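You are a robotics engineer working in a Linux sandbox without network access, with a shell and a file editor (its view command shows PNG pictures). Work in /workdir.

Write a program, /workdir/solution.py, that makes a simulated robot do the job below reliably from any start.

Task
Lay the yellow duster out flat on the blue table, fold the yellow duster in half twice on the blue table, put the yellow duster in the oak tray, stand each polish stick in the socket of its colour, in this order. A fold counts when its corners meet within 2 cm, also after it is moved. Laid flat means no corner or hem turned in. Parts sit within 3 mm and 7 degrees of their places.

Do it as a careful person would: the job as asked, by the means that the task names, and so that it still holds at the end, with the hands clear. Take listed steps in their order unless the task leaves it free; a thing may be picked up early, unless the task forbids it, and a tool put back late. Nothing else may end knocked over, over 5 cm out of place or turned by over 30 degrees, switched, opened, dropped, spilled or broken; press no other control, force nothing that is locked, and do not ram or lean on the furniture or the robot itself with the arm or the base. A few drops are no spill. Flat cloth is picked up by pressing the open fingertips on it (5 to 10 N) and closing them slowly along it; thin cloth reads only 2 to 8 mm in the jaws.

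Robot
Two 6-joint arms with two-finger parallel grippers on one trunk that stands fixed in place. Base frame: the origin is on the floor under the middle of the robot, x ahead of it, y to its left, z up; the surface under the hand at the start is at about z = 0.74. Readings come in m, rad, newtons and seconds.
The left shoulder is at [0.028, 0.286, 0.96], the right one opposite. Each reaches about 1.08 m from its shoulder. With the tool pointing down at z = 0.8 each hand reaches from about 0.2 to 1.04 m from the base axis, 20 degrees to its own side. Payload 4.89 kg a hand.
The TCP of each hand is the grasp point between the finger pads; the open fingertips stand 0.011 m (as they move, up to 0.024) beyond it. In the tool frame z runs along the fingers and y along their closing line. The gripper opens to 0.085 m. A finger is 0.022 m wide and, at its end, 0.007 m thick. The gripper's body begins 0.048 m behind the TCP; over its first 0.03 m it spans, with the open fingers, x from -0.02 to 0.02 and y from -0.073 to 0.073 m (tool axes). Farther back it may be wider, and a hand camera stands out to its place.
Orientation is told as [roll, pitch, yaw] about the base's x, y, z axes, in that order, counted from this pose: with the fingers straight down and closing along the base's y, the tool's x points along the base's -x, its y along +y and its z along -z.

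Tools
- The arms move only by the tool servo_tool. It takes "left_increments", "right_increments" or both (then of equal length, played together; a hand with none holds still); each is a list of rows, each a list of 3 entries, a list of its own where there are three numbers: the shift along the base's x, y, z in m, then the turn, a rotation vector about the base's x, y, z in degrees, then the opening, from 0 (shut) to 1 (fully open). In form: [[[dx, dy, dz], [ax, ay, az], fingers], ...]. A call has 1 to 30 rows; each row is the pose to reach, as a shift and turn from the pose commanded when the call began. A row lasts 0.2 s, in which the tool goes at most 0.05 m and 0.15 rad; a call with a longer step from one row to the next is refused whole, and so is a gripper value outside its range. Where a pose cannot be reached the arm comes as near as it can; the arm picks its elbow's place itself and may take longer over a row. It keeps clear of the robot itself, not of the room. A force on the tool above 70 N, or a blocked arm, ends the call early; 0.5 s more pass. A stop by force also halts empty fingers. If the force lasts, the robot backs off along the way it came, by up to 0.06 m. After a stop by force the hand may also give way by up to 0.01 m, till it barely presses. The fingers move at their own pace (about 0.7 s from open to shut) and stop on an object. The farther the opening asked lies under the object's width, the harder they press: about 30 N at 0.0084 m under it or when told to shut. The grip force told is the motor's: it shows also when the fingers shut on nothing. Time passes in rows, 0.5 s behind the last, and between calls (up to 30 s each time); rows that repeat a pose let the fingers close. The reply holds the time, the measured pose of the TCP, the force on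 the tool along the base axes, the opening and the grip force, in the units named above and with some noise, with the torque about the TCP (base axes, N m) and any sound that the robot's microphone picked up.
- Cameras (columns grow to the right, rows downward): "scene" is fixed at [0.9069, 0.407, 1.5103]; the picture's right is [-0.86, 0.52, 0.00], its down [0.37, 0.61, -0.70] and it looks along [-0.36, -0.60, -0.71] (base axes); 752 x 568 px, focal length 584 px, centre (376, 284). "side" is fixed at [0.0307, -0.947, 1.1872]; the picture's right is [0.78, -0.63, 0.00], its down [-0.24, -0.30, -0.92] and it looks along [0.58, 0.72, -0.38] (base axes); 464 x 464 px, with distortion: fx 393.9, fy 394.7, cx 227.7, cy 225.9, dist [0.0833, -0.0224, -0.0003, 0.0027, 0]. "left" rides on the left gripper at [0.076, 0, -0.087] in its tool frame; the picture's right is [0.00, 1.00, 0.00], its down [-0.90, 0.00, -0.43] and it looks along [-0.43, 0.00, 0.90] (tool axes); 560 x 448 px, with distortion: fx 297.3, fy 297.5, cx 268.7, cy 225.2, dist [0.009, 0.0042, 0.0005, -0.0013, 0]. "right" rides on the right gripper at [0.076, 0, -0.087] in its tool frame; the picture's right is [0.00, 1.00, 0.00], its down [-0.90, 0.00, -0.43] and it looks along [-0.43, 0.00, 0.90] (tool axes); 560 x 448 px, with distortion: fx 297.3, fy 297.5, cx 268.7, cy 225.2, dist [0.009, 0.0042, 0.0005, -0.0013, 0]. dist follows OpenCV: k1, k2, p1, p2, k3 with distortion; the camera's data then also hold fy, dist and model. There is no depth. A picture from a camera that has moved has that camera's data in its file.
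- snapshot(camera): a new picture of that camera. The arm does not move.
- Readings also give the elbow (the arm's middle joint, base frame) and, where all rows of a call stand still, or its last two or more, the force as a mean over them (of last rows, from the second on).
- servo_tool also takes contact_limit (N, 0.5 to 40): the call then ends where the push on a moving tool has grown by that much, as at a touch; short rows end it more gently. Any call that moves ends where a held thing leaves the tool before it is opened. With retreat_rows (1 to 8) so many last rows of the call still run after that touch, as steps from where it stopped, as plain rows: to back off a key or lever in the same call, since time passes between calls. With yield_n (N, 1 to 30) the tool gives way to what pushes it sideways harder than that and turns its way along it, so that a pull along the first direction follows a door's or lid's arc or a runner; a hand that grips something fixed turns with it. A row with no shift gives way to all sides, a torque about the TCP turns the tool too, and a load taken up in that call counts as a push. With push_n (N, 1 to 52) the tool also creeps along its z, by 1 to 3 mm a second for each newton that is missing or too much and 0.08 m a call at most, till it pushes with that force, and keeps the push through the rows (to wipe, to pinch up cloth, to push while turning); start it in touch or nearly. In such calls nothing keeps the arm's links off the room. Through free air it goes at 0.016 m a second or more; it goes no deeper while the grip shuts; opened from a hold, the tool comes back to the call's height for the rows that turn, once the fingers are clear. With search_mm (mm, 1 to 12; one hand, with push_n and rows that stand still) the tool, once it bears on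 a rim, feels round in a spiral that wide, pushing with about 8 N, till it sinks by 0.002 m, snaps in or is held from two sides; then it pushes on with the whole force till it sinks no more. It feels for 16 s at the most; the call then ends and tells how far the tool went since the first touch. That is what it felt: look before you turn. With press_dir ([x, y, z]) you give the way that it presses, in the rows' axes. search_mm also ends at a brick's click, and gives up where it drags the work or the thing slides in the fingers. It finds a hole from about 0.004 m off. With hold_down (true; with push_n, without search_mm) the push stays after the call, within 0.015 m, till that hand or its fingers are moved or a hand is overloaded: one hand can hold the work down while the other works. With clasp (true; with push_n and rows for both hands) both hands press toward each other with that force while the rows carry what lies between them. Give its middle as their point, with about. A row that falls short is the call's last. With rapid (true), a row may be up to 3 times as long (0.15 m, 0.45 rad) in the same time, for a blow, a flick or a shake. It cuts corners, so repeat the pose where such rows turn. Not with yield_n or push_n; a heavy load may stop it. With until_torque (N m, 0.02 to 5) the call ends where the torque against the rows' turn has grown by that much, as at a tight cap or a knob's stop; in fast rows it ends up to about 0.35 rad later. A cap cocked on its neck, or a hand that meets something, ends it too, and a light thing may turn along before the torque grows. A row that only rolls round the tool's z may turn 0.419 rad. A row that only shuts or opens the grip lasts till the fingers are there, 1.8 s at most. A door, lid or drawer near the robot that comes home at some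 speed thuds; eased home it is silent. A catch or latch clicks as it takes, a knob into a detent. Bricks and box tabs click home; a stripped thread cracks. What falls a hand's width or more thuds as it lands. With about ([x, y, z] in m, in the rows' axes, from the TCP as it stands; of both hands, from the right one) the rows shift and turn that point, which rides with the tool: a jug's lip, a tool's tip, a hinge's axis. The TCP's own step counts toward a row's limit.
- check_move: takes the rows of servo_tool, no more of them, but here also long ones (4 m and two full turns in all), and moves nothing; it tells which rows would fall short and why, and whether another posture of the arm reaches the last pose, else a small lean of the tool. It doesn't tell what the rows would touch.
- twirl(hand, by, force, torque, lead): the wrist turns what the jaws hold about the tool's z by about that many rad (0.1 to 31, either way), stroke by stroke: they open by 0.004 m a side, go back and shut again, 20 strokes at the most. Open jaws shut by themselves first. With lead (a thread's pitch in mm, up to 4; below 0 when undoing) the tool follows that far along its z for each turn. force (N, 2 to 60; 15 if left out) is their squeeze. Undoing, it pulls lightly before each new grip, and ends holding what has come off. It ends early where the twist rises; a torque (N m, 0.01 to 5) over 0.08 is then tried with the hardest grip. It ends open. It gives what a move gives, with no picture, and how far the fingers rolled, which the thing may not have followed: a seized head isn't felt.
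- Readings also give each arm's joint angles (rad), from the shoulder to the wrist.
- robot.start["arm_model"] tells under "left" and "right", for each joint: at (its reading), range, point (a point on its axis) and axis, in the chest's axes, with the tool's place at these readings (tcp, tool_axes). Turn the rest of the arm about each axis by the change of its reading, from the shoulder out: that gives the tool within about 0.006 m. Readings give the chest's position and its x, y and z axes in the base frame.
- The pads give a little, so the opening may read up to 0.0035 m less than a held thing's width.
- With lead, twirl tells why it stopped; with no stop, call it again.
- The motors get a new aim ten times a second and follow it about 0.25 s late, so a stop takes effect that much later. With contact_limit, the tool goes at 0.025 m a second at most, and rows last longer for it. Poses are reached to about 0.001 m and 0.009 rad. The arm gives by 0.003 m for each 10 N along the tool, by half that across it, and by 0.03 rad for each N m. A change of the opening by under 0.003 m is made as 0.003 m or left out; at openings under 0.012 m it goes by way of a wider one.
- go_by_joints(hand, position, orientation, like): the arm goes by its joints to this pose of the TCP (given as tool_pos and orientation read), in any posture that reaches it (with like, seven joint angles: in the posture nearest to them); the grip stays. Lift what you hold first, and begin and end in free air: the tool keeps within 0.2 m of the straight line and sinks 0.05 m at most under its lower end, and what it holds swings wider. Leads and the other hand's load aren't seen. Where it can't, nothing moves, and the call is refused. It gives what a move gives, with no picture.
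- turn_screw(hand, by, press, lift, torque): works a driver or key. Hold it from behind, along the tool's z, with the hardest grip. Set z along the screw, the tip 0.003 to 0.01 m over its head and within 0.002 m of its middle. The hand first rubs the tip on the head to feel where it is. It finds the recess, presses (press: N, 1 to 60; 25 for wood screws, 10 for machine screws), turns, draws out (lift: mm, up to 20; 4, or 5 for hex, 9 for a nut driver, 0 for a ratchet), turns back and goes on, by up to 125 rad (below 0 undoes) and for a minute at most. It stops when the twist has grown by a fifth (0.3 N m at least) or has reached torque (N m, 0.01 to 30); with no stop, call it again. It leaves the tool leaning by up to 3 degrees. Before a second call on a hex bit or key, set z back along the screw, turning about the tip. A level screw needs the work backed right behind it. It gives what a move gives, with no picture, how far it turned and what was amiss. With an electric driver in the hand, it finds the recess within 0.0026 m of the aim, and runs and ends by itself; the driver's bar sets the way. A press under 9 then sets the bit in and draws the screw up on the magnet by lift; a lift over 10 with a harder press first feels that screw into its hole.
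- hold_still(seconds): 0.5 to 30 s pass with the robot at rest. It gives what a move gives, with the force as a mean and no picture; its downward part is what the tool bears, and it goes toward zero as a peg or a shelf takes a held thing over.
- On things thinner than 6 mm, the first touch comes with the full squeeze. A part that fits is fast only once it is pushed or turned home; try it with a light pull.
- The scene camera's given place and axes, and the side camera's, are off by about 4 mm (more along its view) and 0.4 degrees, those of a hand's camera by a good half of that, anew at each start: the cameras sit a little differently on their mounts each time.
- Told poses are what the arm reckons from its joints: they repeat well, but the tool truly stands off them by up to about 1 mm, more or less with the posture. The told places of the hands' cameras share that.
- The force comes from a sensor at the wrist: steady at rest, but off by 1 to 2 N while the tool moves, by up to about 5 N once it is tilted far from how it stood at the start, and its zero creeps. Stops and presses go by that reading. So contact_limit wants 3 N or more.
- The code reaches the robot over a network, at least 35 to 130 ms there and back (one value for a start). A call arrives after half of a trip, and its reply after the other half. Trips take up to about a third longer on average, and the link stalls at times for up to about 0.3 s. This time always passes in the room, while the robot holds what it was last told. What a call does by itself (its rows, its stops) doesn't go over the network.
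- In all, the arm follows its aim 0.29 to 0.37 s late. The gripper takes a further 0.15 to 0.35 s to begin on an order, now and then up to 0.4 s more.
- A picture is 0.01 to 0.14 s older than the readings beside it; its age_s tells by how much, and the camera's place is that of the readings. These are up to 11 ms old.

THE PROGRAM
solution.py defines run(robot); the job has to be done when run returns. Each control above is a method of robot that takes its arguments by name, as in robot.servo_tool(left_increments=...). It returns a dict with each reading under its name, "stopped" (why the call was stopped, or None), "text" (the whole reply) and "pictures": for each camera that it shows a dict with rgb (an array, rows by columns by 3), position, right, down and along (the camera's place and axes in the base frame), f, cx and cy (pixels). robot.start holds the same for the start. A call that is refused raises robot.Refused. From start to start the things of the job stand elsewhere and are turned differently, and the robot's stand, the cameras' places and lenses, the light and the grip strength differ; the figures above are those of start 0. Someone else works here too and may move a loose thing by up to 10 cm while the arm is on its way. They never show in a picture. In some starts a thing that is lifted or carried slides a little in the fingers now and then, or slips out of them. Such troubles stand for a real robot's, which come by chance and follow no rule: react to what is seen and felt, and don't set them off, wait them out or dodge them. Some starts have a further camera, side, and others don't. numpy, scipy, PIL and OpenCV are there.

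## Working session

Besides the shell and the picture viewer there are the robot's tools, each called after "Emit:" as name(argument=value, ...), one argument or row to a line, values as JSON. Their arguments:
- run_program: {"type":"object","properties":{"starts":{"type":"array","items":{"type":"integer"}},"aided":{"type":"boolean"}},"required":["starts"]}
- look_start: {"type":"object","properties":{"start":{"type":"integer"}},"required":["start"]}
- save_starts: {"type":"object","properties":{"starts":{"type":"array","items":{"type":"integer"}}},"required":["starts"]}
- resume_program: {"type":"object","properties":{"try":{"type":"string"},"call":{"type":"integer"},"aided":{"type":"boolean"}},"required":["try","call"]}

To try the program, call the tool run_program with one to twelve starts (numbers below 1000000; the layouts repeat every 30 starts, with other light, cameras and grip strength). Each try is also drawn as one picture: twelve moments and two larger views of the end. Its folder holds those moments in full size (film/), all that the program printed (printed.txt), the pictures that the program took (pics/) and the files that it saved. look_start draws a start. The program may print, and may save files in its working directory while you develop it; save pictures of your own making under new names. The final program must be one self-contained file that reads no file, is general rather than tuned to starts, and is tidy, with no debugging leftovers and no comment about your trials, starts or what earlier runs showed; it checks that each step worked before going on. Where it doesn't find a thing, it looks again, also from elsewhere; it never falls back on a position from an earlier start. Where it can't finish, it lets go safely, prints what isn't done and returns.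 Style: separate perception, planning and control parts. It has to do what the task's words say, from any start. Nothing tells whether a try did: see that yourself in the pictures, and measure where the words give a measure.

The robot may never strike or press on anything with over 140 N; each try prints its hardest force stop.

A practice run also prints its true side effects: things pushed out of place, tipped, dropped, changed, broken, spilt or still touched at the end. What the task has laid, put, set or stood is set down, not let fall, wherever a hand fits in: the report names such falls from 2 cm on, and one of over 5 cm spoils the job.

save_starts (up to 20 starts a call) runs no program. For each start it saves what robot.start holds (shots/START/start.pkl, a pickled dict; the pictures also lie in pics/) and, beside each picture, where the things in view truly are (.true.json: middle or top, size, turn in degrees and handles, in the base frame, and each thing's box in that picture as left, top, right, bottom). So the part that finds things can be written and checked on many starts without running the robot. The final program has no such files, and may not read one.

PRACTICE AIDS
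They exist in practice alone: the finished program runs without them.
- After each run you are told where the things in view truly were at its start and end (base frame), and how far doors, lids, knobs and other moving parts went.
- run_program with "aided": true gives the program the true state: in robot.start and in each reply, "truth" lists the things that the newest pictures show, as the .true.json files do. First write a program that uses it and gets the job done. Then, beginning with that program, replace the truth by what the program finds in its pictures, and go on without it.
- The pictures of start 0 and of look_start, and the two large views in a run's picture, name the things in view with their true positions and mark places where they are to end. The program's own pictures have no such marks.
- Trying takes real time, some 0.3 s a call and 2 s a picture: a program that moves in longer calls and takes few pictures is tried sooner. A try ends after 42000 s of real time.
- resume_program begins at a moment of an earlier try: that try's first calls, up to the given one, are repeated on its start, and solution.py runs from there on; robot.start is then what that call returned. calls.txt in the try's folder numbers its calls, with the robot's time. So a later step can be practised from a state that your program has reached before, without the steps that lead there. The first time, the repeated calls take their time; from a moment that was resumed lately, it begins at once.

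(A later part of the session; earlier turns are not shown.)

```bash
cd /workdir && cat src/c_plan.py
```

```text
# ---------------------------------------------------------------------------------------------
# Planning
# ---------------------------------------------------------------------------------------------

class Pose(namedtuple("Pose", "point yaw lean opening")):
    """Where the shut fingertips are, the hand's turn about the vertical, its lean as a level rotation vector,
    and the opening of the jaws."""

    @property
    def axes(self):
        return Rotation.from_rotvec(flat(self.lean)).as_matrix() @ turn(UP, self.yaw) @ TOOL_DOWN

    @property
    def tcp(self):
        return self.point - SHUT_TIPS * self.axes[:, 2]

    @property
    def closing(self):
        return across(toward(self.yaw))

    def moved(self, shift=(0.0, 0.0), rise=0.0):
        return self._replace(point=self.point + flat(shift) + rise * UP)

    def at(self, place, height):
        return self._replace(point=above(place, height))

    def open(self, opening):
        return self._replace(opening=opening)

    def blend(self, other, share):
        return Pose(*(a + (b - a) * share for a, b in zip(self[:3], other[:3])), other.opening)


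NO_LEAN, WORKING_LEAN = np.zeros(2), 0.6
Hold = namedtuple("Hold", "place closing still")        # still points to the finger that is to stay where it is


def tip_retreat(opening):
    """How far the fingertips stand behind their shut place; they swing on links of 57 mm."""
    return 0.05715 - np.sqrt(0.05715 ** 2 - (opening / 2 - 0.0055) ** 2)


def shoulder_pan(hand, pose):
    wrist = pose.tcp - TOOL_LENGTH * pose.axes[:, 2] - SHOULDER[hand]
    return heading(wrist) + SIDE[hand] * np.arcsin(WRIST_OFFSET / max(norm(wrist[:2]), WRIST_OFFSET))


def wrist_joints(hand, pose):
    """The arm's three wrist joints, from the forearm's end to the tool."""
    sideways = flat(across(toward(shoulder_pan(hand, pose))))
    third = pose.tcp - TOOL_LENGTH * pose.axes[:, 2]
    second = third - WRIST_LINK * unit(np.cross(pose.axes[:, 2], sideways))
    return second + WRIST_OFFSET * SIDE[hand] * sideways, second, third


def reach_to_spare(hand, pose):
    """By how much the arm reaches a pose, with its wrist in range and off the table; negative if it does not."""
    pan, wrist = shoulder_pan(hand, pose), wrist_joints(hand, pose)[0]
    span = norm(wrist - SHOULDER[hand])
    return min(UPPER_ARM + FOREARM - 0.02 - span, span - 0.16, wrist[2] - TABLE_Z - 0.13,
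               0.95 - abs(pose.axes[:2, 2] @ across(toward(pan))), WRIST_RANGE - abs(pose.yaw - pan))


def arm_body(hand, pose):
    """Centres and radii of balls that cover the arm, the gripper and its camera."""
    first, second, third = wrist_joints(hand, pose)
    line, inward, link = first - SHOULDER[hand], second - first, unit(third - second)
    ahead = min((UPPER_ARM ** 2 - FOREARM ** 2 + line @ line) / (2 * norm(line)), UPPER_ARM)
    elbow = (SHOULDER[hand] + unit(line) * ahead
             + unit(UP - unit(line) * unit(line)[2]) * np.sqrt(UPPER_ARM ** 2 - ahead ** 2))
    jaws, tool = pose.axes[:, 1] * (0.03 + 0.3 * pose.opening), pose.axes[:, 2]
    knuckles, camera = pose.tcp - 0.055 * tool, pose.tcp + pose.axes @ CAMERA_PLACE
    limbs = [(SHOULDER[hand] + inward, elbow + inward, 0.06), (elbow + inward, elbow, 0.06), (elbow, first, 0.048),
             (first - 0.2 * inward, second, 0.045), (second - 0.02 * link, third, 0.045),
             (third - 0.02 * tool, knuckles - 0.04 * tool, 0.045), (knuckles - jaws, knuckles + jaws, 0.025),
             (knuckles, camera, 0.03)]
    return np.vstack([np.linspace(a, b, 10) for a, b, _ in limbs]), np.repeat([radius for *_, radius in limbs], 10)


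def arm_gap(poses):
    """The least distance between the two arms in these poses."""
    (left, left_radii), (right, right_radii) = (arm_body(hand, poses[hand]) for hand in HANDS)
    return (norm(left[:, None] - right) - left_radii[:, None] - right_radii).min()


def can_follow(ways):
    """Whether the arms reach all waypoints and keep clear of each other along the ways."""
    if any(reach_to_spare(hand, pose) < 0 for hand, way in ways.items() for pose in way):
        return False
    steps = range(len(ways["left"]) - 1) if len(ways) == 2 else ()
    return all(arm_gap({hand: way[k].blend(way[k + 1], share) for hand, way in ways.items()}) > 0.022
               for k in steps for share in (0, 0.5, 1))


def can_work(ways):
    """Whether the arms can follow ways on the table, where the hands must not lean far."""
    return can_follow(ways) and all(norm(pose.lean) < WORKING_LEAN + 0.02 for way in ways.values() for pose in way)


def leaning(hand, pose, most=0.9, axis=None):
    """The pose leaned toward the shoulder, or away, as little as the arm needs, about a given axis if so; or None."""
    axis = across(unit(SHOULDER[hand][:2] - pose.point[:2])) if axis is None else axis
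    for angle in sorted(np.arange(-most, most + 1e-6, 0.03), key=abs):
        if reach_to_spare(hand, leaned := pose._replace(lean=pose.lean + axis * angle)) > 0:
            return leaned
    return None


def reaching(hand, pose):
    return leaning(hand, pose) or pose


def nearer_hand(place):
    return min(HANDS, key=lambda hand: norm(place - SHOULDER[hand][:2]))


def rest_pose(hand):
    return Pose(np.array([0.42, 0.55 * SIDE[hand], TABLE_Z + 0.32]), 0.0, NO_LEAN, FULL_OPENING)


def look_pose(hand, place, distance, yaw):
    """The pose from which the hand camera sees a place from this far, as steeply as the arm allows, and its slant."""
    outward = across(unit(SHOULDER[hand][:2] - place))
    for slant in np.arange(0, 1.0, 0.04):
        pose = Pose(np.zeros(3), yaw, across(toward(yaw)) * -np.arcsin(CLEAR_SIGHT[0]) + outward * slant, FULL_OPENING)
        camera = above(place, 0) - distance * pose.axes @ CLEAR_SIGHT
        pose = pose._replace(point=camera - pose.axes @ (CAMERA_PLACE - SHUT_TIPS * UP))
        if reach_to_spare(hand, pose) > 0:
            break
    return pose, slant


def best_look_pose(hand, place, distance, yaw_now):
    options = [look_pose(hand, place, distance, yaw) for yaw in (0, -np.pi / 2, np.pi / 2)]
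    return min(options, key=lambda option: option[1] + 0.06 * abs(option[0].yaw - yaw_now))[0]


def half_turn(hand, place, along=None):
    """Two yaws, half a turn apart and within the wrist's range; square to a direction if one is given."""
    first = shoulder_pan(hand, Pose(above(place, 0), 0, NO_LEAN, 0)) - np.pi / 2
    if along is not None:
        first += wrap(heading(along) - first, np.pi / 2)
    return first, first + np.pi


def survey_places(table):
    middle, size = table.mean(0), np.ptp(table, axis=0)
    return [middle + size * share for share in ((-0.2, 0.25), (0.2, 0.25), (0.2, -0.25), (-0.2, -0.25))]


# The duster

PINCH_OPENING, DEEP_OPENING, DRAG_OPENING = 0.046, 0.06, 0.03
PINCH_PUSH, DEEP_PUSH, HEM_PUSH = 7, 10, 5          # take the top layer, both layers of the strip, the second crease
HANG_HEIGHT, OVERHANG = 0.4, 0.06


class Lane(namedtuple("Lane", "near middle reach")):
    """The strip, from the table's near edge on, in which the duster is laid out and folded.

    reach tells how far into it both hands get.
    """

    LENGTH, HALF_WIDTH, SPAN = 0.45, 0.23, 0.26

    def at(self, run, offset=0.0):
        return np.array([self.near + run, self.middle + offset])

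    @property
    def home(self):
        """Where the duster is turned and folded."""
        return self.at(max(self.reach / 2, 0.185))

    @property
    def facing(self):
        """The heading at which both hands best take a hem; in a short lane the far arm gets the nearer end."""
        return -0.6 * np.sign(self.middle) * (self.reach < self.LENGTH - 0.06)

    def border(self, margin=0.0, beyond=0.0):
        length = self.LENGTH + beyond
        return box(self.at(length / 2), AHEAD, length + 2 * margin, 2 * (self.HALF_WIDTH + margin))

    def for_span(self, span):
        """The lane shifted so that hands which are closer together need not reach farther."""
        slack = max(self.SPAN - span, 0) / 2 * (self.reach < self.LENGTH)
        return self._replace(middle=self.middle - np.clip(self.middle, -slack, slack))


def plan_lane(table, tray, stand):
    """The lane most nearly ahead of the robot that is free of the tray and the stand."""
    (near, right), (_, left) = table.min(0), table.max(0)
    taken = np.vstack([tray.border(), stand.border()])[:, 1]
    middles = [y for y in np.arange(right + Lane.HALF_WIDTH, left - Lane.HALF_WIDTH, 0.01)
               if not taken.min() - Lane.HALF_WIDTH < y < taken.max() + Lane.HALF_WIDTH]
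    if not middles:
        raise Trouble("there is no room to lay the duster out")
    lane = Lane(near, min(middles, key=lambda y: abs(y - np.clip(0, right + 0.42, left - 0.42))), Lane.LENGTH)
    while lane.reach > 0.25 and not can_work(track_ways([(lane.at(lane.reach), 0)] * 2, Lane.SPAN, 0, cameras_out(0))):
        lane = lane._replace(reach=lane.reach - 0.01)
    return lane


def splay(offset):
    """The lean that keeps a hand's wrist off its partner's; offset leads from their middle to the hand."""
    return across(unit(offset)) * 4 * max(0, 0.1 - norm(offset))


def press_poses(holds, opening, yaws):
    """Poses with both open fingertips on the table at each hold, or None; they may only lean about the closing line."""
    middle, poses = np.mean([hold.place for hold in holds.values()], 0), {}
    for hand, hold in holds.items():
        yaw = yaws[hand] + wrap(heading(hold.closing) - np.pi / 2 - yaws[hand], np.pi)
        lean = hold.closing * (splay(hold.place - middle) @ hold.closing)
        poses[hand] = leaning(hand, Pose(above(hold.place, 0), yaw, lean, opening), WORKING_LEAN, hold.closing)
    feasible = None not in poses.values() and can_follow({hand: [pose] * 2 for hand, pose in poses.items()})
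    return poses if feasible else None


def carry_pose(hand, middle, offset, height, yaw, lean=NO_LEAN):
    return reaching(hand, Pose(above(middle + offset, height), yaw, lean + splay(offset), 0))


def cameras_out(facing):
    """The yaws of two hands side by side that close along the heading which they face."""
    return {hand: facing - SIDE[hand] * np.pi / 2 for hand in HANDS}


def facing_of(left, right):
    """The heading that two hands at these places face."""
    return wrap(heading(left - right) - np.pi / 2)


def hold_at_tip(outline, tip, closing, partner=None):
    """The hold nearest to a tip with both fingertips on the cloth, closing as nearly as wanted; or None.

    The finger toward a partner hold stays where it is, since the cloth between the two cannot give.
    """
    spots = Grid(tip.place, 0.05, 0.002).places.reshape(-1, 2)
    options = []
    for swing in np.radians(np.arange(-180, 180, 22.5)):
        line = toward(heading(closing) + swing)
        pads = [line * reach + across(line) * edge for reach in (0, PINCH_OPENING + FINGER_THICKNESS) for edge in (-0.009, 0.009)]
        good = spots[np.min([outline.depth(spots + pad) for pad in pads], 0) > 0.005]
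        if len(good):
            spot = good[np.argmin(norm(good - tip.place))]
            still = line * (partner is not None and line @ unit(partner - spot) > 0.3)
            hold = Hold(spot + line * (PINCH_OPENING + FINGER_THICKNESS) / 2, line, still)
            options.append((norm(spot - tip.place) + 0.02 * abs(wrap(swing, np.pi)), hold))
    return min(options, key=lambda option: option[0])[1] if options else None


def pair_merit(outline, a, b):
    """How much two tips look like the ends of one of the duster's hems."""
    span = norm(a.place - b.place)
    straight = np.exp(-(outline.bow(a.index, b.index) / 0.027) ** 2)
    hem = straight * min(span / CLOTH_SIDE, 1) / (1 + 0.3 * outline.roughness(a.place, b.place, 0.04) ** 2)
    return (a.merit * b.merit * (0.6 + 0.6 * hem) + 0.15 * (a.merit + b.merit) + 0.3 * span
            + hem * (0.15 + 1.2 * max(a.merit, b.merit) ** 2) - 8 * max(0, span - CLOTH_SIDE - 0.02))


def is_near(place, places, reach):
    return any(norm(place - other) < reach for other in places)


def hem_pairs(outline, held, missed, turn_cost):
    """Pairs of tips for the right and the left hand, the most promising first.

    The two places that were held last count for less, and so does any place where a pinch missed.
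    """
    pairs = [(a, b) for a, b in permutations(outline.tips, 2)
             if len(outline.stretch(a.index, b.index)) <= len(outline.points) / 2]
    for tip, sense in product(outline.tips, (1, -1)):
        if tip.merit > 0.35:
            pairs.append((tip, outline.hem_end(tip, sense))[::sense])

    def rank(pair):
        return (turn_cost * (abs(facing_of(pair[1].place, pair[0].place)) > 1.4) - pair_merit(outline, *pair)
                + 0.5 * all(is_near(tip.place, held, 0.09) for tip in pair)
                + 0.3 * sum(is_near(tip.place, missed, 0.05) for tip in pair))

    return sorted((pair for pair in pairs if norm(pair[0].place - pair[1].place) > 0.13), key=rank)[:12]


def clear_of(place, obstacles, margin):
    return all(depth_in(border, place) < -margin for border in obstacles)


def swing_ways(start, place, height, facing, yaws):
    """Ways that lift the cloth and bring it over a place; two hands turn about their middle to face a heading."""
    places = {hand: pose.point[:2] for hand, pose in start.items()}
    middle = np.mean(list(places.values()), 0)
    angle = facing - facing_of(**places) if len(start) == 2 else 0
    return {hand: [carry_pose(hand, middle + (place - middle) * share, turned(places[hand] - middle, angle * share),
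                              min(height, 0.3 + share), pose.yaw + (yaws[hand] - pose.yaw) * share)
                   for share in (0, 1 / 3, 2 / 3, 1)] for hand, pose in start.items()}


def track_ways(track, span, facing, yaws, trail=0.0):
    """Ways along a track of places and heights for one hand, or for two that are a span apart.

    trail leans the hands so that their fingers point back along the cloth.
    """
    leftward = across(toward(facing))
    return {hand: [carry_pose(hand, place, leftward * SIDE[hand] * span / 2, height, yaw, leftward * trail)
                   for place, height in track] for hand, yaw in yaws.items()}


Lift = namedtuple("Lift", "holds poses")


def pair_lift(outline, right, left, lane):
    """The lift by two tips, or None if the arms cannot do it.

    The fingers close across the hem and the same face stays up: turning it over would leave the hem folded in.
    """
    closing = across(unit(left.place - right.place))
    holds = {"left": hold_at_tip(outline, left, closing, right.place),
             "right": hold_at_tip(outline, right, closing, left.place)}
    if None in holds.values() or abs(facing := facing_of(holds["left"].place, holds["right"].place)) > 1.75:
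        return None
    poses = press_poses(holds, PINCH_OPENING, cameras_out(facing))
    if poses is None:
        return None
    shut = {hand: pose.moved(holds[hand].still * PINCH_OPENING / 2).open(0) for hand, pose in poses.items()}
    ways = swing_ways(shut, lane.at(0.05), HANG_HEIGHT, 0, cameras_out(0))
    return Lift(holds, poses) if can_follow({hand: [poses[hand], shut[hand], *ways[hand]] for hand in HANDS}) else None


def one_hand_lifts(outline, missed):
    """The ways of lifting the duster by one tip, the most promising first, and at last by its middle."""
    tips = sorted(outline.tips, key=lambda tip: is_near(tip.place, missed, 0.05) - tip.merit)
    holds = [hold_at_tip(outline, tip, side) for tip in tips for side in tip.sides]
    for hold in filter(None, holds + [Hold(outline.place, closing, np.zeros(2)) for closing in (LEFTWARD, AHEAD)]):
        hand = nearer_hand(hold.place)
        if poses := press_poses({hand: hold}, PINCH_OPENING, {hand: 0}):
            yield Lift({hand: hold}, poses)


def side_toward(along, wanted):
    """Of the four sides of a square with this axis, the one that faces most nearly the wanted way."""
    return max((turned(along, k * np.pi / 2) for k in range(4)), key=wanted.dot)


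def laying_track(start, direction, profile):
    """Places and heights along which hanging cloth is lowered and drawn out; profile lists (run, height)."""
    return [(start + direction * run, height) for run, height in profile]


def track_over_edge(lane):
    """Down in front of the table, then low across it: its edge strips out corners and hems that are turned in."""
    return laying_track(lane.at(0), AHEAD, [(-OVERHANG, HANG_HEIGHT), (-OVERHANG, 0.05), (0, 0.03),
                                            (lane.reach, 0.03), (lane.reach, 0.005)])


def track_aslant(lane, hand):
    """Down at 45 degrees and across the lane, so that the duster's two ends lie one to each hand."""
    start, end = lane.at(0.06, -0.14 * SIDE[hand]), lane.at(lane.reach - 0.03, 0.18 * SIDE[hand])
    return laying_track(start, end - start, [(0, HANG_HEIGHT), (0.8, 0.05), (1, 0.03), (1, 0.005)])


def drag_ways(spots, centre, shift, angle):
    """Ways for hands that press on spots of the duster, shift it and turn it about a centre; None if they cannot."""
    middle = np.mean(list(spots.values()), 0)
    facing = facing_of(**spots) if len(spots) == 2 else 0
    ways = {hand: [carry_pose(hand, centre + shift * share + turned(middle - centre, angle * share),
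                              turned(spot - middle, angle * share), 0, facing + angle * share).open(DRAG_OPENING)
                   for share in np.linspace(0, 1, 2 + int(abs(angle) / 0.3))] for hand, spot in spots.items()}
    return ways if can_work(ways) else None


def plan_slide(outline, shift):
    """Ways that press on the duster as near its two leading corners as they can, so that it is drawn; or None."""
    direction = unit(shift)
    inner = outline.points + unit(outline.place - outline.points) * 0.05
    right, left = sorted((inner[np.argmax(inner @ (direction + side * across(direction)))] for side in (1, -1)),
                         key=LEFTWARD.dot)
    middle = (left + right) / 2
    for back in np.arange(0, 0.13, 0.03):
        spots = {"left": left - back * direction, "right": right - back * direction}
        if all(outline.depth(spot) > 0.01 for spot in spots.values()) and (ways := drag_ways(spots, middle, shift, 0)):
            return ways
    spot = inner[np.argmin(norm(inner - middle))]
    return drag_ways({nearer_hand(spot): spot}, spot, shift, 0)


def plan_turn(outline, angle, goal, has_room):
    """Ways for two pressing hands that bring the duster to a goal and turn it by as much of an angle as they can."""
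    options = []
    for facing in np.linspace(-1.2, 1.2, 13):
        line = outline.place + np.outer(np.arange(0.16, -0.16, -0.005), across(toward(facing)))
        line = [spot for spot in line[outline.depth(line) > 0.027] if has_room(spot)]
        if line and (span := norm(line[0] - line[-1])) > 0.13:
            for part in {np.clip(angle, -limit - facing, limit - facing) for limit in (1.2, 0.7, 0.2)}:
                if part * np.sign(angle) >= min(abs(angle), 0.7):
                    options.append((max(abs(angle - part), 0.5) - 3 * span, {"left": line[0], "right": line[-1]}, part))
    ways = (drag_ways(spots, outline.place, goal - outline.place, part)
            for _, spots, part in sorted(options, key=lambda option: option[0]))
    return next(filter(None, ways), None)


def smoothing_strokes(outline):
    """A hand and its way for each corner: out along the diagonal, just over the cloth, which lays a curl down."""
    strokes = []
    for corner in outline.frame():
        hand, outward = nearer_hand(corner), unit(corner - outline.place)
        yaw = wrap(heading(outward) + np.pi / 2, np.pi)
        way = [reaching(hand, Pose(above(corner + outward * run, 0.005), yaw, NO_LEAN, 0.014)) for run in (-0.055, 0.012)]
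        strokes.append((hand, [pose.moved(rise=0.018 * np.sin(norm(pose.lean))) for pose in way]))
    return sorted(strokes, key=lambda stroke: stroke[0])


FOLD_HEIGHT, FOLD_SLANT = 0.155, 0.8
FOLD_TRAIL = 0.6                                    # layers that bend together slide on each other; this bends them less
FOLD_PROFILE = [(-0.126, FOLD_HEIGHT), (-0.106, 0.105), (0.004, 0.03), (0.074, 0.015)]
TRAY_PROFILE = [(-0.14, FOLD_HEIGHT), (-0.1, 0.14), (-0.04, 0.12), (0.0, 0.085), (0.04, 0.04), (0.066, 0.02), (0.066, 0.014)]


Fold = namedtuple("Fold", "track facing opening push hem_side")


def crease_holds(outline, hem_side):
    """Holds at both ends of the next crease: across a strip, or as nearly across the lane as a square allows.

    On the side where the hems of the first fold lie on each other, the hold is farther in, so as to take both.
    """
    frame = outline.frame()
    middles = (frame + np.roll(frame, -1, 0)) / 2
    lines = middles - np.roll(middles, 2, 0)
    line = unit(max((line for line in lines if norm(line) < 1.3 * norm(lines).min()), key=LEFTWARD.dot))
    holds = {}
    for hand in HANDS:
        outward = line * SIDE[hand]
        inset = 0.021 if outward @ hem_side > 0 else 0.016
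        holds[hand] = Hold(outline.edge_point(frame.mean(0), outward) - outward * inset, across(line), np.zeros(2))
    return holds


def first_fold(lane):
    """Laid aslant if both hands can then take the second crease."""
    for facing in (FOLD_SLANT, -FOLD_SLANT, 0.0):
        track = laying_track(lane.home, toward(facing), FOLD_PROFILE)
        second = facing - np.copysign(np.pi / 2, facing)
        holds = {hand: Hold(lane.home + across(toward(second)) * SIDE[hand] * 0.055, toward(second), None) for hand in HANDS}
        if (can_work(track_ways(track, Lane.SPAN, facing, cameras_out(facing)))
                and press_poses(holds, DEEP_OPENING, cameras_out(second))):
            break
    return Fold(track, facing, PINCH_OPENING, PINCH_PUSH, np.zeros(2))


def second_fold(lane, first):
    """Laid over the table's edge, which presses the stiffer halves of the strip together."""
    end = min(lane.home[0] - lane.near + 0.06, 0.76 - lane.near)
    track = laying_track(lane.at(0), AHEAD, [(0.05, 0.2), (-OVERHANG - 0.015, 0.2), (-OVERHANG - 0.015, 0.04), (0, 0.02),
                                             (end, 0.016)])
    return Fold(track, 0.0, DEEP_OPENING, DEEP_PUSH, -toward(first.facing))


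# The sticks

GRIP_HEIGHT, STICK_OPENING = 0.033, 0.046


def stick_pose(place, yaw, tilt, height=GRIP_HEIGHT, opening=STICK_OPENING):
    """The pose whose pads meet an upright stick; tilt leans the hand about its closing line."""
    pose = Pose(np.zeros(3), yaw, across(toward(yaw)) * tilt, opening)
    return pose._replace(point=above(place, height + 0.011) + 0.011 * pose.axes[:, 2])


def room_for_fingers(pose, things):
    """The least gap between the open fingers and the points of other things."""
    if not len(things):
        return 1.0
    reach = pose.closing * (pose.opening / 2 + 0.008)
    return gap_to_segment(things, pose.point[:2] - reach, pose.point[:2] + reach).min() - 0.013


def plan_stick_grasp(hand, place, things, yaw_wanted, most_tilt=0.7):
    """The yaw and tilt with which a hand takes an upright stick with room for its fingers, and their cost; or None."""
    options = []
    for yaw in np.radians(np.arange(-120, 121, 15)):
        tilt = next((t for t in -np.arange(0, most_tilt + 1e-6, 0.05)
                     if reach_to_spare(hand, stick_pose(place, yaw, t).moved(rise=0.08)) > 0), None)
        if tilt is not None:
            cramped = max(0, 0.015 - room_for_fingers(stick_pose(place, yaw, tilt), things))
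            options.append((100 * cramped + abs(tilt) + 0.05 * abs(yaw - yaw_wanted), yaw, tilt))
    return min(options, default=None)


def plan_set_down(hand, places, yaw, tilt, things):
    """The first of the places where a stick held at this tilt can be stood, with the pose for it; or None."""
    for place in places:
        for swing in np.radians((0, 20, -20, 45, -45, 70, -70, 90, -90)):
            pose = stick_pose(place, yaw + swing, tilt)
            body = [place + toward(pose.yaw) * np.sin(tilt) * back for back in (0, 0.2)]
            roomy = not len(things) or abs(tilt) < 0.5 or gap_to_segment(things, *body).min() > 0.06
            if roomy and min(reach_to_spare(hand, pose), reach_to_spare(hand, pose.moved(rise=0.08))) > 0:
                return place, pose
    return None


def free_places(table, things, keep_out):
    """Places on the table where a stick can stand and be taken again."""
    low, high = table.min(0) + 0.045, table.max(0) - (0.1, 0.045)
    places = map(np.array, product(*(np.arange(a, b, 0.02) for a, b in zip(low, high))))
    return [place for place in places
            if clear_of(place, keep_out, 0) and (not len(things) or norm(things - place).min() > 0.06)]


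def reaches_upright(hand, place):
    return reach_to_spare(hand, stick_pose(place, 0, 0).moved(rise=0.09)) > 0


def passes(start, end, things):
    return len(things) > 0 and gap_to_segment(things, start, end).min() < 0.05


def carrying_height(start, end, things, sticks):
    """How far a stick is raised on its way: no more than it takes to clear what is near."""
    return 0.09 if passes(start, end, sticks) else 0.046 if passes(start, end, things) else 0.006


def socket_look_pose(hand, socket, yaw):
    """The pose, with a held stick clear of the others, in which the hand camera is right over a socket."""
    return reaching(hand, stick_pose(socket + toward(yaw) * CAMERA_PLACE[0], yaw, 0).moved(rise=0.085))


def way_to_socket(pose, socket, yaw, things):
    """Just off the table toward the socket for as far as nothing is near, and then up."""
    start = pose.point[:2]
    shares = [share for share in np.linspace(0, 1, 30)
              if not passes(start, start + (socket - start) * share, things)]
    last = pose.moved((socket - start) * max(shares, default=0))._replace(yaw=yaw if shares else pose.yaw)
    return [pose.moved(rise=0.006), last.moved(rise=0.006), last.moved(rise=0.085)]


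def plan_righting(stick, things):
    """Hand, grasp pose and tilt after a quarter turn for a lying stick, the roomiest first.

    The hand leans by 30 degrees toward the end that will be on top, and by 60 degrees the other way once it stands.
    """
    options = []
    for hand, end, whole_turns in product(HANDS, (1, -1), (0, 1, -1)):
        top = stick.axis * end
        yaw = heading(-top) + 2 * np.pi * whole_turns
        pose = stick_pose(stick.place + top * 0.012, yaw, -np.pi / 6, height=0.006)
        if min(reach_to_spare(hand, pose), reach_to_spare(hand, pose.moved(rise=0.1))) > 0:
            options.append((min(room_for_fingers(pose, things), 0.02) - 0.002 * abs(yaw), hand, pose))
    return [(hand, pose, np.pi / 3) for _, hand, pose in sorted(options, key=lambda option: -option[0])]
```

```bash
cd /workdir && cat src/d_control.py src/z_dev.py; sed -n 222,256p src/e_job.py; cat dev/seq.py dev/ed.py
```

```text
# ---------------------------------------------------------------------------------------------
# Control
# ---------------------------------------------------------------------------------------------

ROW_TIME, ROW_SHIFT, ROW_TURN, ROWS_PER_CALL = 0.2, 0.044, 0.135, 30
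TRAVEL_HEIGHT = 0.11


class Arms:
    """Moves both arms through poses and reads their sensors and cameras."""

    def __init__(self, robot):
        self.robot, self.state = robot, robot.start
        self.opening = {hand: min(self.width(hand), FULL_OPENING) for hand in HANDS}
        self.camera_offset = {hand: np.zeros(2) for hand in HANDS}

    def width(self, hand):
        return self.state[hand + "_grip_width"]

    def squeeze(self, hand):
        return self.state[hand + "_finger_force"]

    def pose(self, hand):
        axes = Rotation.from_euler("xyz", self.state[hand + "_orientation"]).as_matrix() @ TOOL_DOWN
        lean = unit(np.cross(-UP, axes[:, 2])) * np.arccos(np.clip(-axes[2, 2], -1, 1))
        yaw = heading(-(Rotation.from_rotvec(-lean).as_matrix() @ axes)[:, 0])
        pose = Pose(self.state[hand + "_tool_pos"] + SHUT_TIPS * axes[:, 2], yaw, lean[:2], self.opening[hand])
        pan = shoulder_pan(hand, pose)
        return pose._replace(yaw=pan + wrap(yaw - pan))

    def view(self, camera):
        picture = self.robot.snapshot(camera=camera)["pictures"][camera]
        return View(picture, self.camera_offset.get(camera, (0, 0)), camera in HANDS)

    def increments(self, rows):
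        """The rows of poses as the robot takes them."""
        arguments = {}
        for hand, poses in rows.items():
            now = self.pose(hand)
            arguments[hand + "_increments"] = [
                [(pose.tcp - now.tcp).tolist(),
                 Rotation.from_matrix(pose.axes @ now.axes.T).as_rotvec(degrees=True).tolist(),
                 float(np.clip(pose.opening / FULL_OPENING, 0, 1))] for pose in poses]
        return arguments

    def play(self, rows, **options):
        """Runs one call with a pose for each row; returns why it was stopped, or None."""
        self.state = self.robot.servo_tool(**self.increments(rows), **options)
        self.opening.update({hand: poses[-1].opening for hand, poses in rows.items()})
        if self.state["stopped"] and "as was asked" not in self.state["stopped"]: log("STOP", self.state["stopped"].split(";")[0][11:90])  #dbg
        return self.state["stopped"]

    def next_rows(self, ways, speed):
        """One call's rows from the present poses along the ways, and how many waypoints they pass."""
        rows, passed, turned = {hand: [] for hand in ways}, 0, 0.0
        last = {hand: self.pose(hand) for hand in ways}
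        for goals in zip(*ways.values()):
            goals = dict(zip(ways, goals))
            shift = max(norm(goals[hand].point - last[hand].point) for hand in ways)
            angle = max(np.hypot(goals[hand].yaw - last[hand].yaw, norm(goals[hand].lean - last[hand].lean))
                        for hand in ways)
            count = int(max(shift / min(ROW_SHIFT, speed * ROW_TIME), angle / ROW_TURN)) + 1
            for k in range(1, count + 1):
                turned += angle / count
                if turned > 2.9 or len(next(iter(rows.values()))) == ROWS_PER_CALL:
                    return rows, passed
                for hand in ways:
                    rows[hand].append(last[hand].blend(goals[hand], k / count))
            last, passed = goals, passed + 1
        return rows, passed

    def move(self, ways, speed=0.22, **options):
        """Takes each hand through its waypoints, all in step; returns why it ended early, or None."""
        while next(iter(ways.values())):
            rows, passed = self.next_rows(ways, speed)
            if stopped := self.play(rows, **options):
                return stopped
            ends = {hand: poses[-1] for hand, poses in rows.items()}
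            if not self.stands_at(ends):
                log("SHORT", [(h, self.pose(h).point, rows[h][-1].point) for h in ways])  #dbg
                self.play(self.next_rows({hand: [pose] for hand, pose in ends.items()}, speed / 2)[0], **options)
                if not self.stands_at(ends):
                    return "fell short"
            ways = {hand: way[passed:] for hand, way in ways.items()}
        return None

    def stands_at(self, poses):
        return all(norm(self.pose(hand).point - pose.point) < 0.015 for hand, pose in poses.items())

    def rise(self, hands):
        """Lifts low hands straight up."""
        poses = {hand: self.pose(hand) for hand in hands}
        ways = {hand: [reaching(hand, pose.at(pose.point, TRAVEL_HEIGHT))] for hand, pose in poses.items()
                if pose.point[2] < TABLE_Z + TRAVEL_HEIGHT - 0.02}
        if ways:
            self.move(ways)

    def travel(self, goals):
        """Brings empty hands to their goals over everything on the table; a hand without a goal goes to rest."""
        idle = {hand: rest_pose(hand) for hand in HANDS
                if hand not in goals and norm(self.pose(hand).point - rest_pose(hand).point) > 0.05}
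        self.rise(HANDS)
        if idle and goals and norm(self.pose("left").point - self.pose("right").point) < 0.4:
            self.move({hand: [self.pose(hand).blend(pose, 0.6)] for hand, pose in idle.items()})
        over = {hand: reaching(hand, pose.at(pose.point, max(pose.point[2] - TABLE_Z, TRAVEL_HEIGHT)))
                for hand, pose in goals.items()}
        ways = {**{hand: [over[hand], goals[hand]] for hand in goals}, **{hand: [pose] * 2 for hand, pose in idle.items()}}
        return self.move(ways) if ways else None

    def set_jaws(self, hands, opening):
        return self.play({hand: [self.pose(hand).open(opening)] for hand in hands})

    def touch_down(self, poses):
        """Sets open fingertips down on the cloth; False if they cannot get there."""
        if self.travel({hand: pose.moved(rise=0.035) for hand, pose in poses.items()}):
            return False
        low = {hand: [pose.moved(rise=0.003 + 0.011 * np.sin(norm(pose.lean)) - tip_retreat(pose.opening))]
               for hand, pose in poses.items()}
        self.move(low, contact_limit=6)
        return all(self.pose(hand).point[2] < TABLE_Z + 0.025 for hand in poses)

    def pinch(self, holds, push, firmly=True):
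        """Presses the fingertips on the cloth and shuts them slowly along it; returns the hands that got some.

        Jaws that stall ease off and shut again, unless the hold need not be firm: that may let layers escape.
        """
        start = {hand: self.pose(hand) for hand in holds}
        wide = min(pose.opening for pose in start.values())
        openings = [wide] * 8 + list(np.arange(wide - 0.006, 0.0135, -0.006)) + [0, 0]
        self.play({hand: [start[hand].moved(hold.still * (wide - w) / 2).open(w) for w in openings]
                   for hand, hold in holds.items()}, push_n=push)
        log("pinch", [(h, round(self.width(h) * 1e3, 1), self.squeeze(h)) for h in holds])  #dbg
        for hand in holds:
            for _ in range(4 * firmly):
                if self.squeeze(hand) < 15 and self.holds_cloth(hand):
                    self.play({hand: [self.pose(hand).open(w) for w in (self.width(hand) + 0.0035, 0, 0)]}, push_n=push)
                    log("again", hand, round(self.width(hand) * 1e3, 1), self.squeeze(hand))  #dbg
        return [hand for hand in holds if self.holds_cloth(hand) and self.squeeze(hand) > (9 if firmly else 2)]

    def drag(self, ways):
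        """Slides the cloth over the table under lightly pressing fingertips."""
        if self.touch_down({hand: way[0] for hand, way in ways.items()}):
            self.move({hand: [pose.at(pose.point, self.pose(hand).point[2] - TABLE_Z) for pose in way[:1] * 4 + way]
                       for hand, way in ways.items()}, 0.075, push_n=3)
        self.rise(ways)

    def stroke(self, hand, way):
        """Goes down to the start of a low way and along it."""
        if not self.travel({hand: way[0].moved(rise=0.03)}) and not self.move({hand: way[:1]}, contact_limit=4):
            self.move({hand: way[1:]}, 0.05)

    def draw_taut(self, ways):
        """Moves the hands apart along their ways until the cloth between them pulls."""
        for _ in range(3):
            stopped = self.move(ways, contact_limit=3.5)
            if not stopped or self.state["right_ft_force"][1] - self.state["left_ft_force"][1] > 2.5:
                return

    def holds_cloth(self, hand):
        return self.opening[hand] == 0 and self.width(hand) > 0.0009

    def holds_stick(self, hand):
        return self.opening[hand] == 0 and abs(self.width(hand) - 2 * STICK_RADIUS) < 0.007

    def carry_cloth(self, ways, speed):
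        """Follows the ways to their end even if a hand loses its hold, so that the cloth is laid and not dropped."""
        for _ in range(3):
            if not self.move(ways, speed):
                break
            hand, way = next(iter(ways.items()))
            here = self.pose(hand).point
            gaps = [gap_to_segment(here, a.point, b.point) for a, b in zip(way, way[1:])]
            passed = int(np.argmin(gaps)) + 1 if gaps and min(gaps) < 0.02 else 0
            ways = {hand: way[passed:] for hand, way in ways.items()}
        return all(self.holds_cloth(hand) for hand in ways)

    def let_go(self, hands, opening=0.03):
        self.set_jaws(hands, opening)
        self.rise(hands)

    def slip_off(self, hands):
        """Opens leaning hands a little and draws them back along their fingers."""
        self.set_jaws(hands, 0.02)
        poses = {hand: self.pose(hand) for hand in hands}
        self.move({hand: [reaching(hand, pose._replace(point=pose.point - 0.035 * pose.axes[:, 2]))]
                   for hand, pose in poses.items()}, 0.06)

    def withdraw(self):
        """Sets down whatever is still held and takes both hands to rest."""
        if shut := [hand for hand in HANDS if self.opening[hand] == 0]:
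            self.move({hand: [self.pose(hand).at(self.pose(hand).point, 0.005)] for hand in shut}, contact_limit=4)
            self.let_go(shut, STICK_OPENING)
        self.travel({})



# ===================== dev harness =====================
import os, sys, time, json, traceback
_LOG = open("log.txt", "a") if "runs" in os.getcwd() else sys.stdout
_S = {"t": 0, "truth": [], "n": 0, "t0": time.time()}
def _r(x):
    if isinstance(x, (np.ndarray, float, np.floating)): return np.round(x, 3).tolist()
    if isinstance(x, dict): return {k: _r(v) for k, v in x.items()}
    if isinstance(x, (list, tuple)): return [_r(v) for v in x]
    return x
def log(*a): print("[%5.1f|%4d|%d]" % (_S["t"], time.time() - _S["t0"], _S.get("calls", 0)), *[_r(x) for x in a], file=_LOG, flush=True)
def truth_of(name):
    t = next((t for t in _S["truth"] or [] if t["name"] == name), None)
    return t and (t["centre"], t.get("tilt"))
def peek(arms, cam): arms.robot.snapshot(camera=cam)
def _cloth(): return next((t for t in _S["truth"] or [] if t["name"] == "yellow duster"), None)
def log_cloth(o):
    c = _cloth(); k = o.corners(); p = np.array([x.place for x in k])
    log("CLOTH pic%d cover %.2f rect %d x %d fill %.2f whole %d" % (_S["n"], o.cover, o.length * 1e3, o.width * 1e3, o.area / o.length / o.width, o.whole),
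        "sides", np.int32(norm(p - np.roll(p, 1, 0)) * 1e3), "diag", np.int32(norm(p[:2] - p[2:]) * 1e3), "blunt", np.int32([x.bluntness * 1e3 for x in k]), "ang", np.int32([np.degrees(x.angle) for x in k]))
    if c:
        oc = np.array(c["own_corners"]); D = norm(oc[:, None] - oc[None])
        log("   true open %.2f top %d" % (c["lies_open"], (c["top_z"] - .74) * 1e3), "gaps", np.int32(D[np.triu_indices(4, 1)] * 1e3), "z", np.int32((oc[:, 2] - .74) * 1e3))
    _S["outline"] = o; _draw()
def _draw(lift=None):
    o = _S["outline"]; v = View(_S["pic"]); g = Grid(o.place, 0.24, 0.001)
    px = np.float32(v.project(np.dstack([g.places, np.full(g.places.shape[:2], TABLE_Z + .003)])))
    im = cv2.remap(_S["pic"]["rgb"], px[..., 0], px[..., 1], cv2.INTER_LINEAR)[..., ::-1].copy()
    u = lambda p: tuple(int(x) for x in ((np.array(p[:2]) - g.start) / g.step)[::-1])
    for t in o.tips: cv2.putText(im, "%d" % (t.merit * 9.99), u(t.place - unit(t.sides[0] + t.sides[1]) * .012), 0, .5, (0, 0, 0), 1)
    if _cloth():
        for i, k in enumerate(_cloth()["own_corners"]): cv2.circle(im, u(k), 3 + int(abs(k[2] - .74) * 300), (0, 0, 255), 1 if k[2] > .745 else -1)
    for h in (lift.holds.values() if lift else []):
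        for s in (1, -1): c = h.place + h.closing * s * .0265; cv2.line(im, u(c + across(h.closing) * .011), u(c - across(h.closing) * .011), (255, 0, 0), 4)
    cv2.imwrite("c%03d.jpg" % _S["n"], im)
def log_lift(lift): log("LIFT", {h: (p.point[:2], p.yaw, norm(p.lean)) for h, p in lift.poses.items()}); _draw(lift)
class _Robot:
    def __init__(s, robot):
        s._r = robot; s.Refused = robot.Refused; s.start = dict(robot.start)
        if "left_tool_pos" not in s.start: s.start.update(robot.hold_still(seconds=0.5))
        if len(s.start.get("pictures") or {}) < 3: s.start["pictures"] = {"scene": robot.snapshot(camera="scene")["pictures"]["scene"]}
    def __getattr__(s, name):
        def call(**kw):
            r = getattr(s._r, name)(**kw); _S["t"] = r.get("t", _S["t"]); _S["calls"] = _S.get("calls", 0) + 1
            if name == "snapshot":
                _S["n"] += 1; _S["truth"] = r.get("truth"); _S["pic"] = p = r["pictures"][kw["camera"]]
                d = {k: (v.tolist() if isinstance(v, np.ndarray) else v) for k, v in p.items() if k != "rgb"}; d["truth"] = _S["truth"]
                f = "p%03d_%s" % (_S["n"], kw["camera"]); cv2.imwrite(f + ".png", p["rgb"][..., ::-1]); json.dump(d, open(f + ".json", "w"))
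            return r
        return call
_run = run
def run(robot):
    sys.path.insert(0, "/workdir/dev"); ns = dict(globals())
    try:
        exec(open("/workdir/dev/entry.py").read(), ns); ns["entry"](_Robot(robot))
    except Exception: log(traceback.format_exc()[-900:])
    log("END")
    def clear_away(self, lane):
        """Moves every stick out of the lane and away from the duster."""
        def clearance(place):
            return min(-depth_in(lane.border(0.05), place), -depth_in(self.scene.cloth.points, place) - 0.09)

        moved = False
        for _ in range(2 * len(COLOURS)):
            in_the_way = [colour for colour, stick in self.scene.sticks.items() if clearance(stick.place) < 0]
            if not in_the_way:
                return moved
            colour = max(in_the_way, key=lambda c: self.scene.sticks[c].place[1])
            hand, moved = self.inserting_hand(colour), True
            self.bring(colour, lambda place: clearance(place) >= 0, [lane.border(0.075, beyond=0.06)],
                       lambda place: 0.3 * (not reaches_upright(hand, place)) + 5 * max(0, 0.025 - clearance(place)))
        raise Trouble("the sticks could not be moved out of the duster's way")

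    def insert(self, colour):
        """Stands a stick in its socket, again and again until it is seen there."""
        scene = self.scene
        for _ in range(6):
            hand = self.inserting_hand(colour)
            if scene.locate_socket(colour, hand).filled:
                return
            stick = self.bring(colour, lambda place: reaches_upright(hand, place), [],
                               lambda place: 5 * max(0, 0.03 - reach_to_spare(hand, stick_pose(place, 0, 0).moved(rise=0.09))),
                               hand)
            yaw = -SIDE[hand] * np.pi / 2 + wrap(heading(scene.stand.along) + SIDE[hand] * np.pi / 2, np.pi)
            things = scene.things_but(colour)
            grasp = plan_stick_grasp(hand, stick.place, things, yaw, most_tilt=0)
            if grasp and self.grasp(hand, pose := stick_pose(stick.place, grasp[1], 0)):
                way = way_to_socket(pose, scene.stand.sockets[colour], yaw, things)
                if self.carry(hand, way):
                    self.push_home(hand, colour, yaw)
        raise Trouble(f"the {colour} stick is not in its socket")

import sys,re,glob
for d in sorted(glob.glob('runs/%s_start*'%sys.argv[1]),key=lambda d:int(d.split('start')[1])):
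    out=[]; flat=False
    for l in open(d+'/log.txt'):
        if m:=re.search(r'true open ([\d.]+).*gaps \[(.*?)\]',l):
            g=sorted(map(int,m[2].split(','))); o=float(m[1])
            out.append('%d'%(o*100) if not flat or o>.8 else 'g%d'%(g[1] if o>.42 else g[5]))
        elif 'LIFT' in l: out.append('B' if 'left' in l and 'right' in l else 'one')
        elif m:=re.search(r'\] span ([\d.]+)',l): out[-1]+='%d'%(float(m[1])*100)
        elif flat and (m:=re.search(r'\] pinch (.*)',l)): out.append('w'+'/'.join('%.1f'%x[1] for x in eval(m[1])))
        elif flat and (m:=re.search(r'\] again (\w)\w+ ([\d.]+)',l)): out.append(m[1]+m[2])
        elif '] slide' in l: out.append('s')
        elif '] iron' in l: out.append('i')
        elif '] turn' in l: out.append('t')
        elif 'STOP' in l: out.append('!'+('slip' if 'left the tool' in l else 'srch' if 'sank' in l or 'search' in l else 'STOP'))
        elif 'SHORT' in l: out.append('!short')
        elif m:=re.search(r'\[ *(\d+).*\] (FLAT|AGAIN ?\w*|TRAY \w+|TROUBLE.*|DONE.*)',l): out.append(m[2]+'@'+m[1]); flat=m[2]=='FLAT'
        elif re.search(r'Error|Trouble:',l): out.append(l.strip()[:70])
    o=[x for i,x in enumerate(out) if i==0 or x!=out[i-1]]
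    print(d.split('start')[1]+':',' '.join(o))
def sub(path, old, new):
    s = open(path).read(); assert s.count(old) == 1, (path, old[:60], s.count(old)); open(path, 'w').write(s.replace(old, new))
def between(path, a, b, new):
    s = open(path).read(); i = s.index(a); j = s.index(b, i) if b else len(s); open(path, 'w').write(s[:i] + new + s[j:])
H, P, C, D, J, Z = ('/workdir/src/' + f + '.py' for f in ('a_head', 'b_percep', 'c_plan', 'd_control', 'e_job', 'z_dev'))
```

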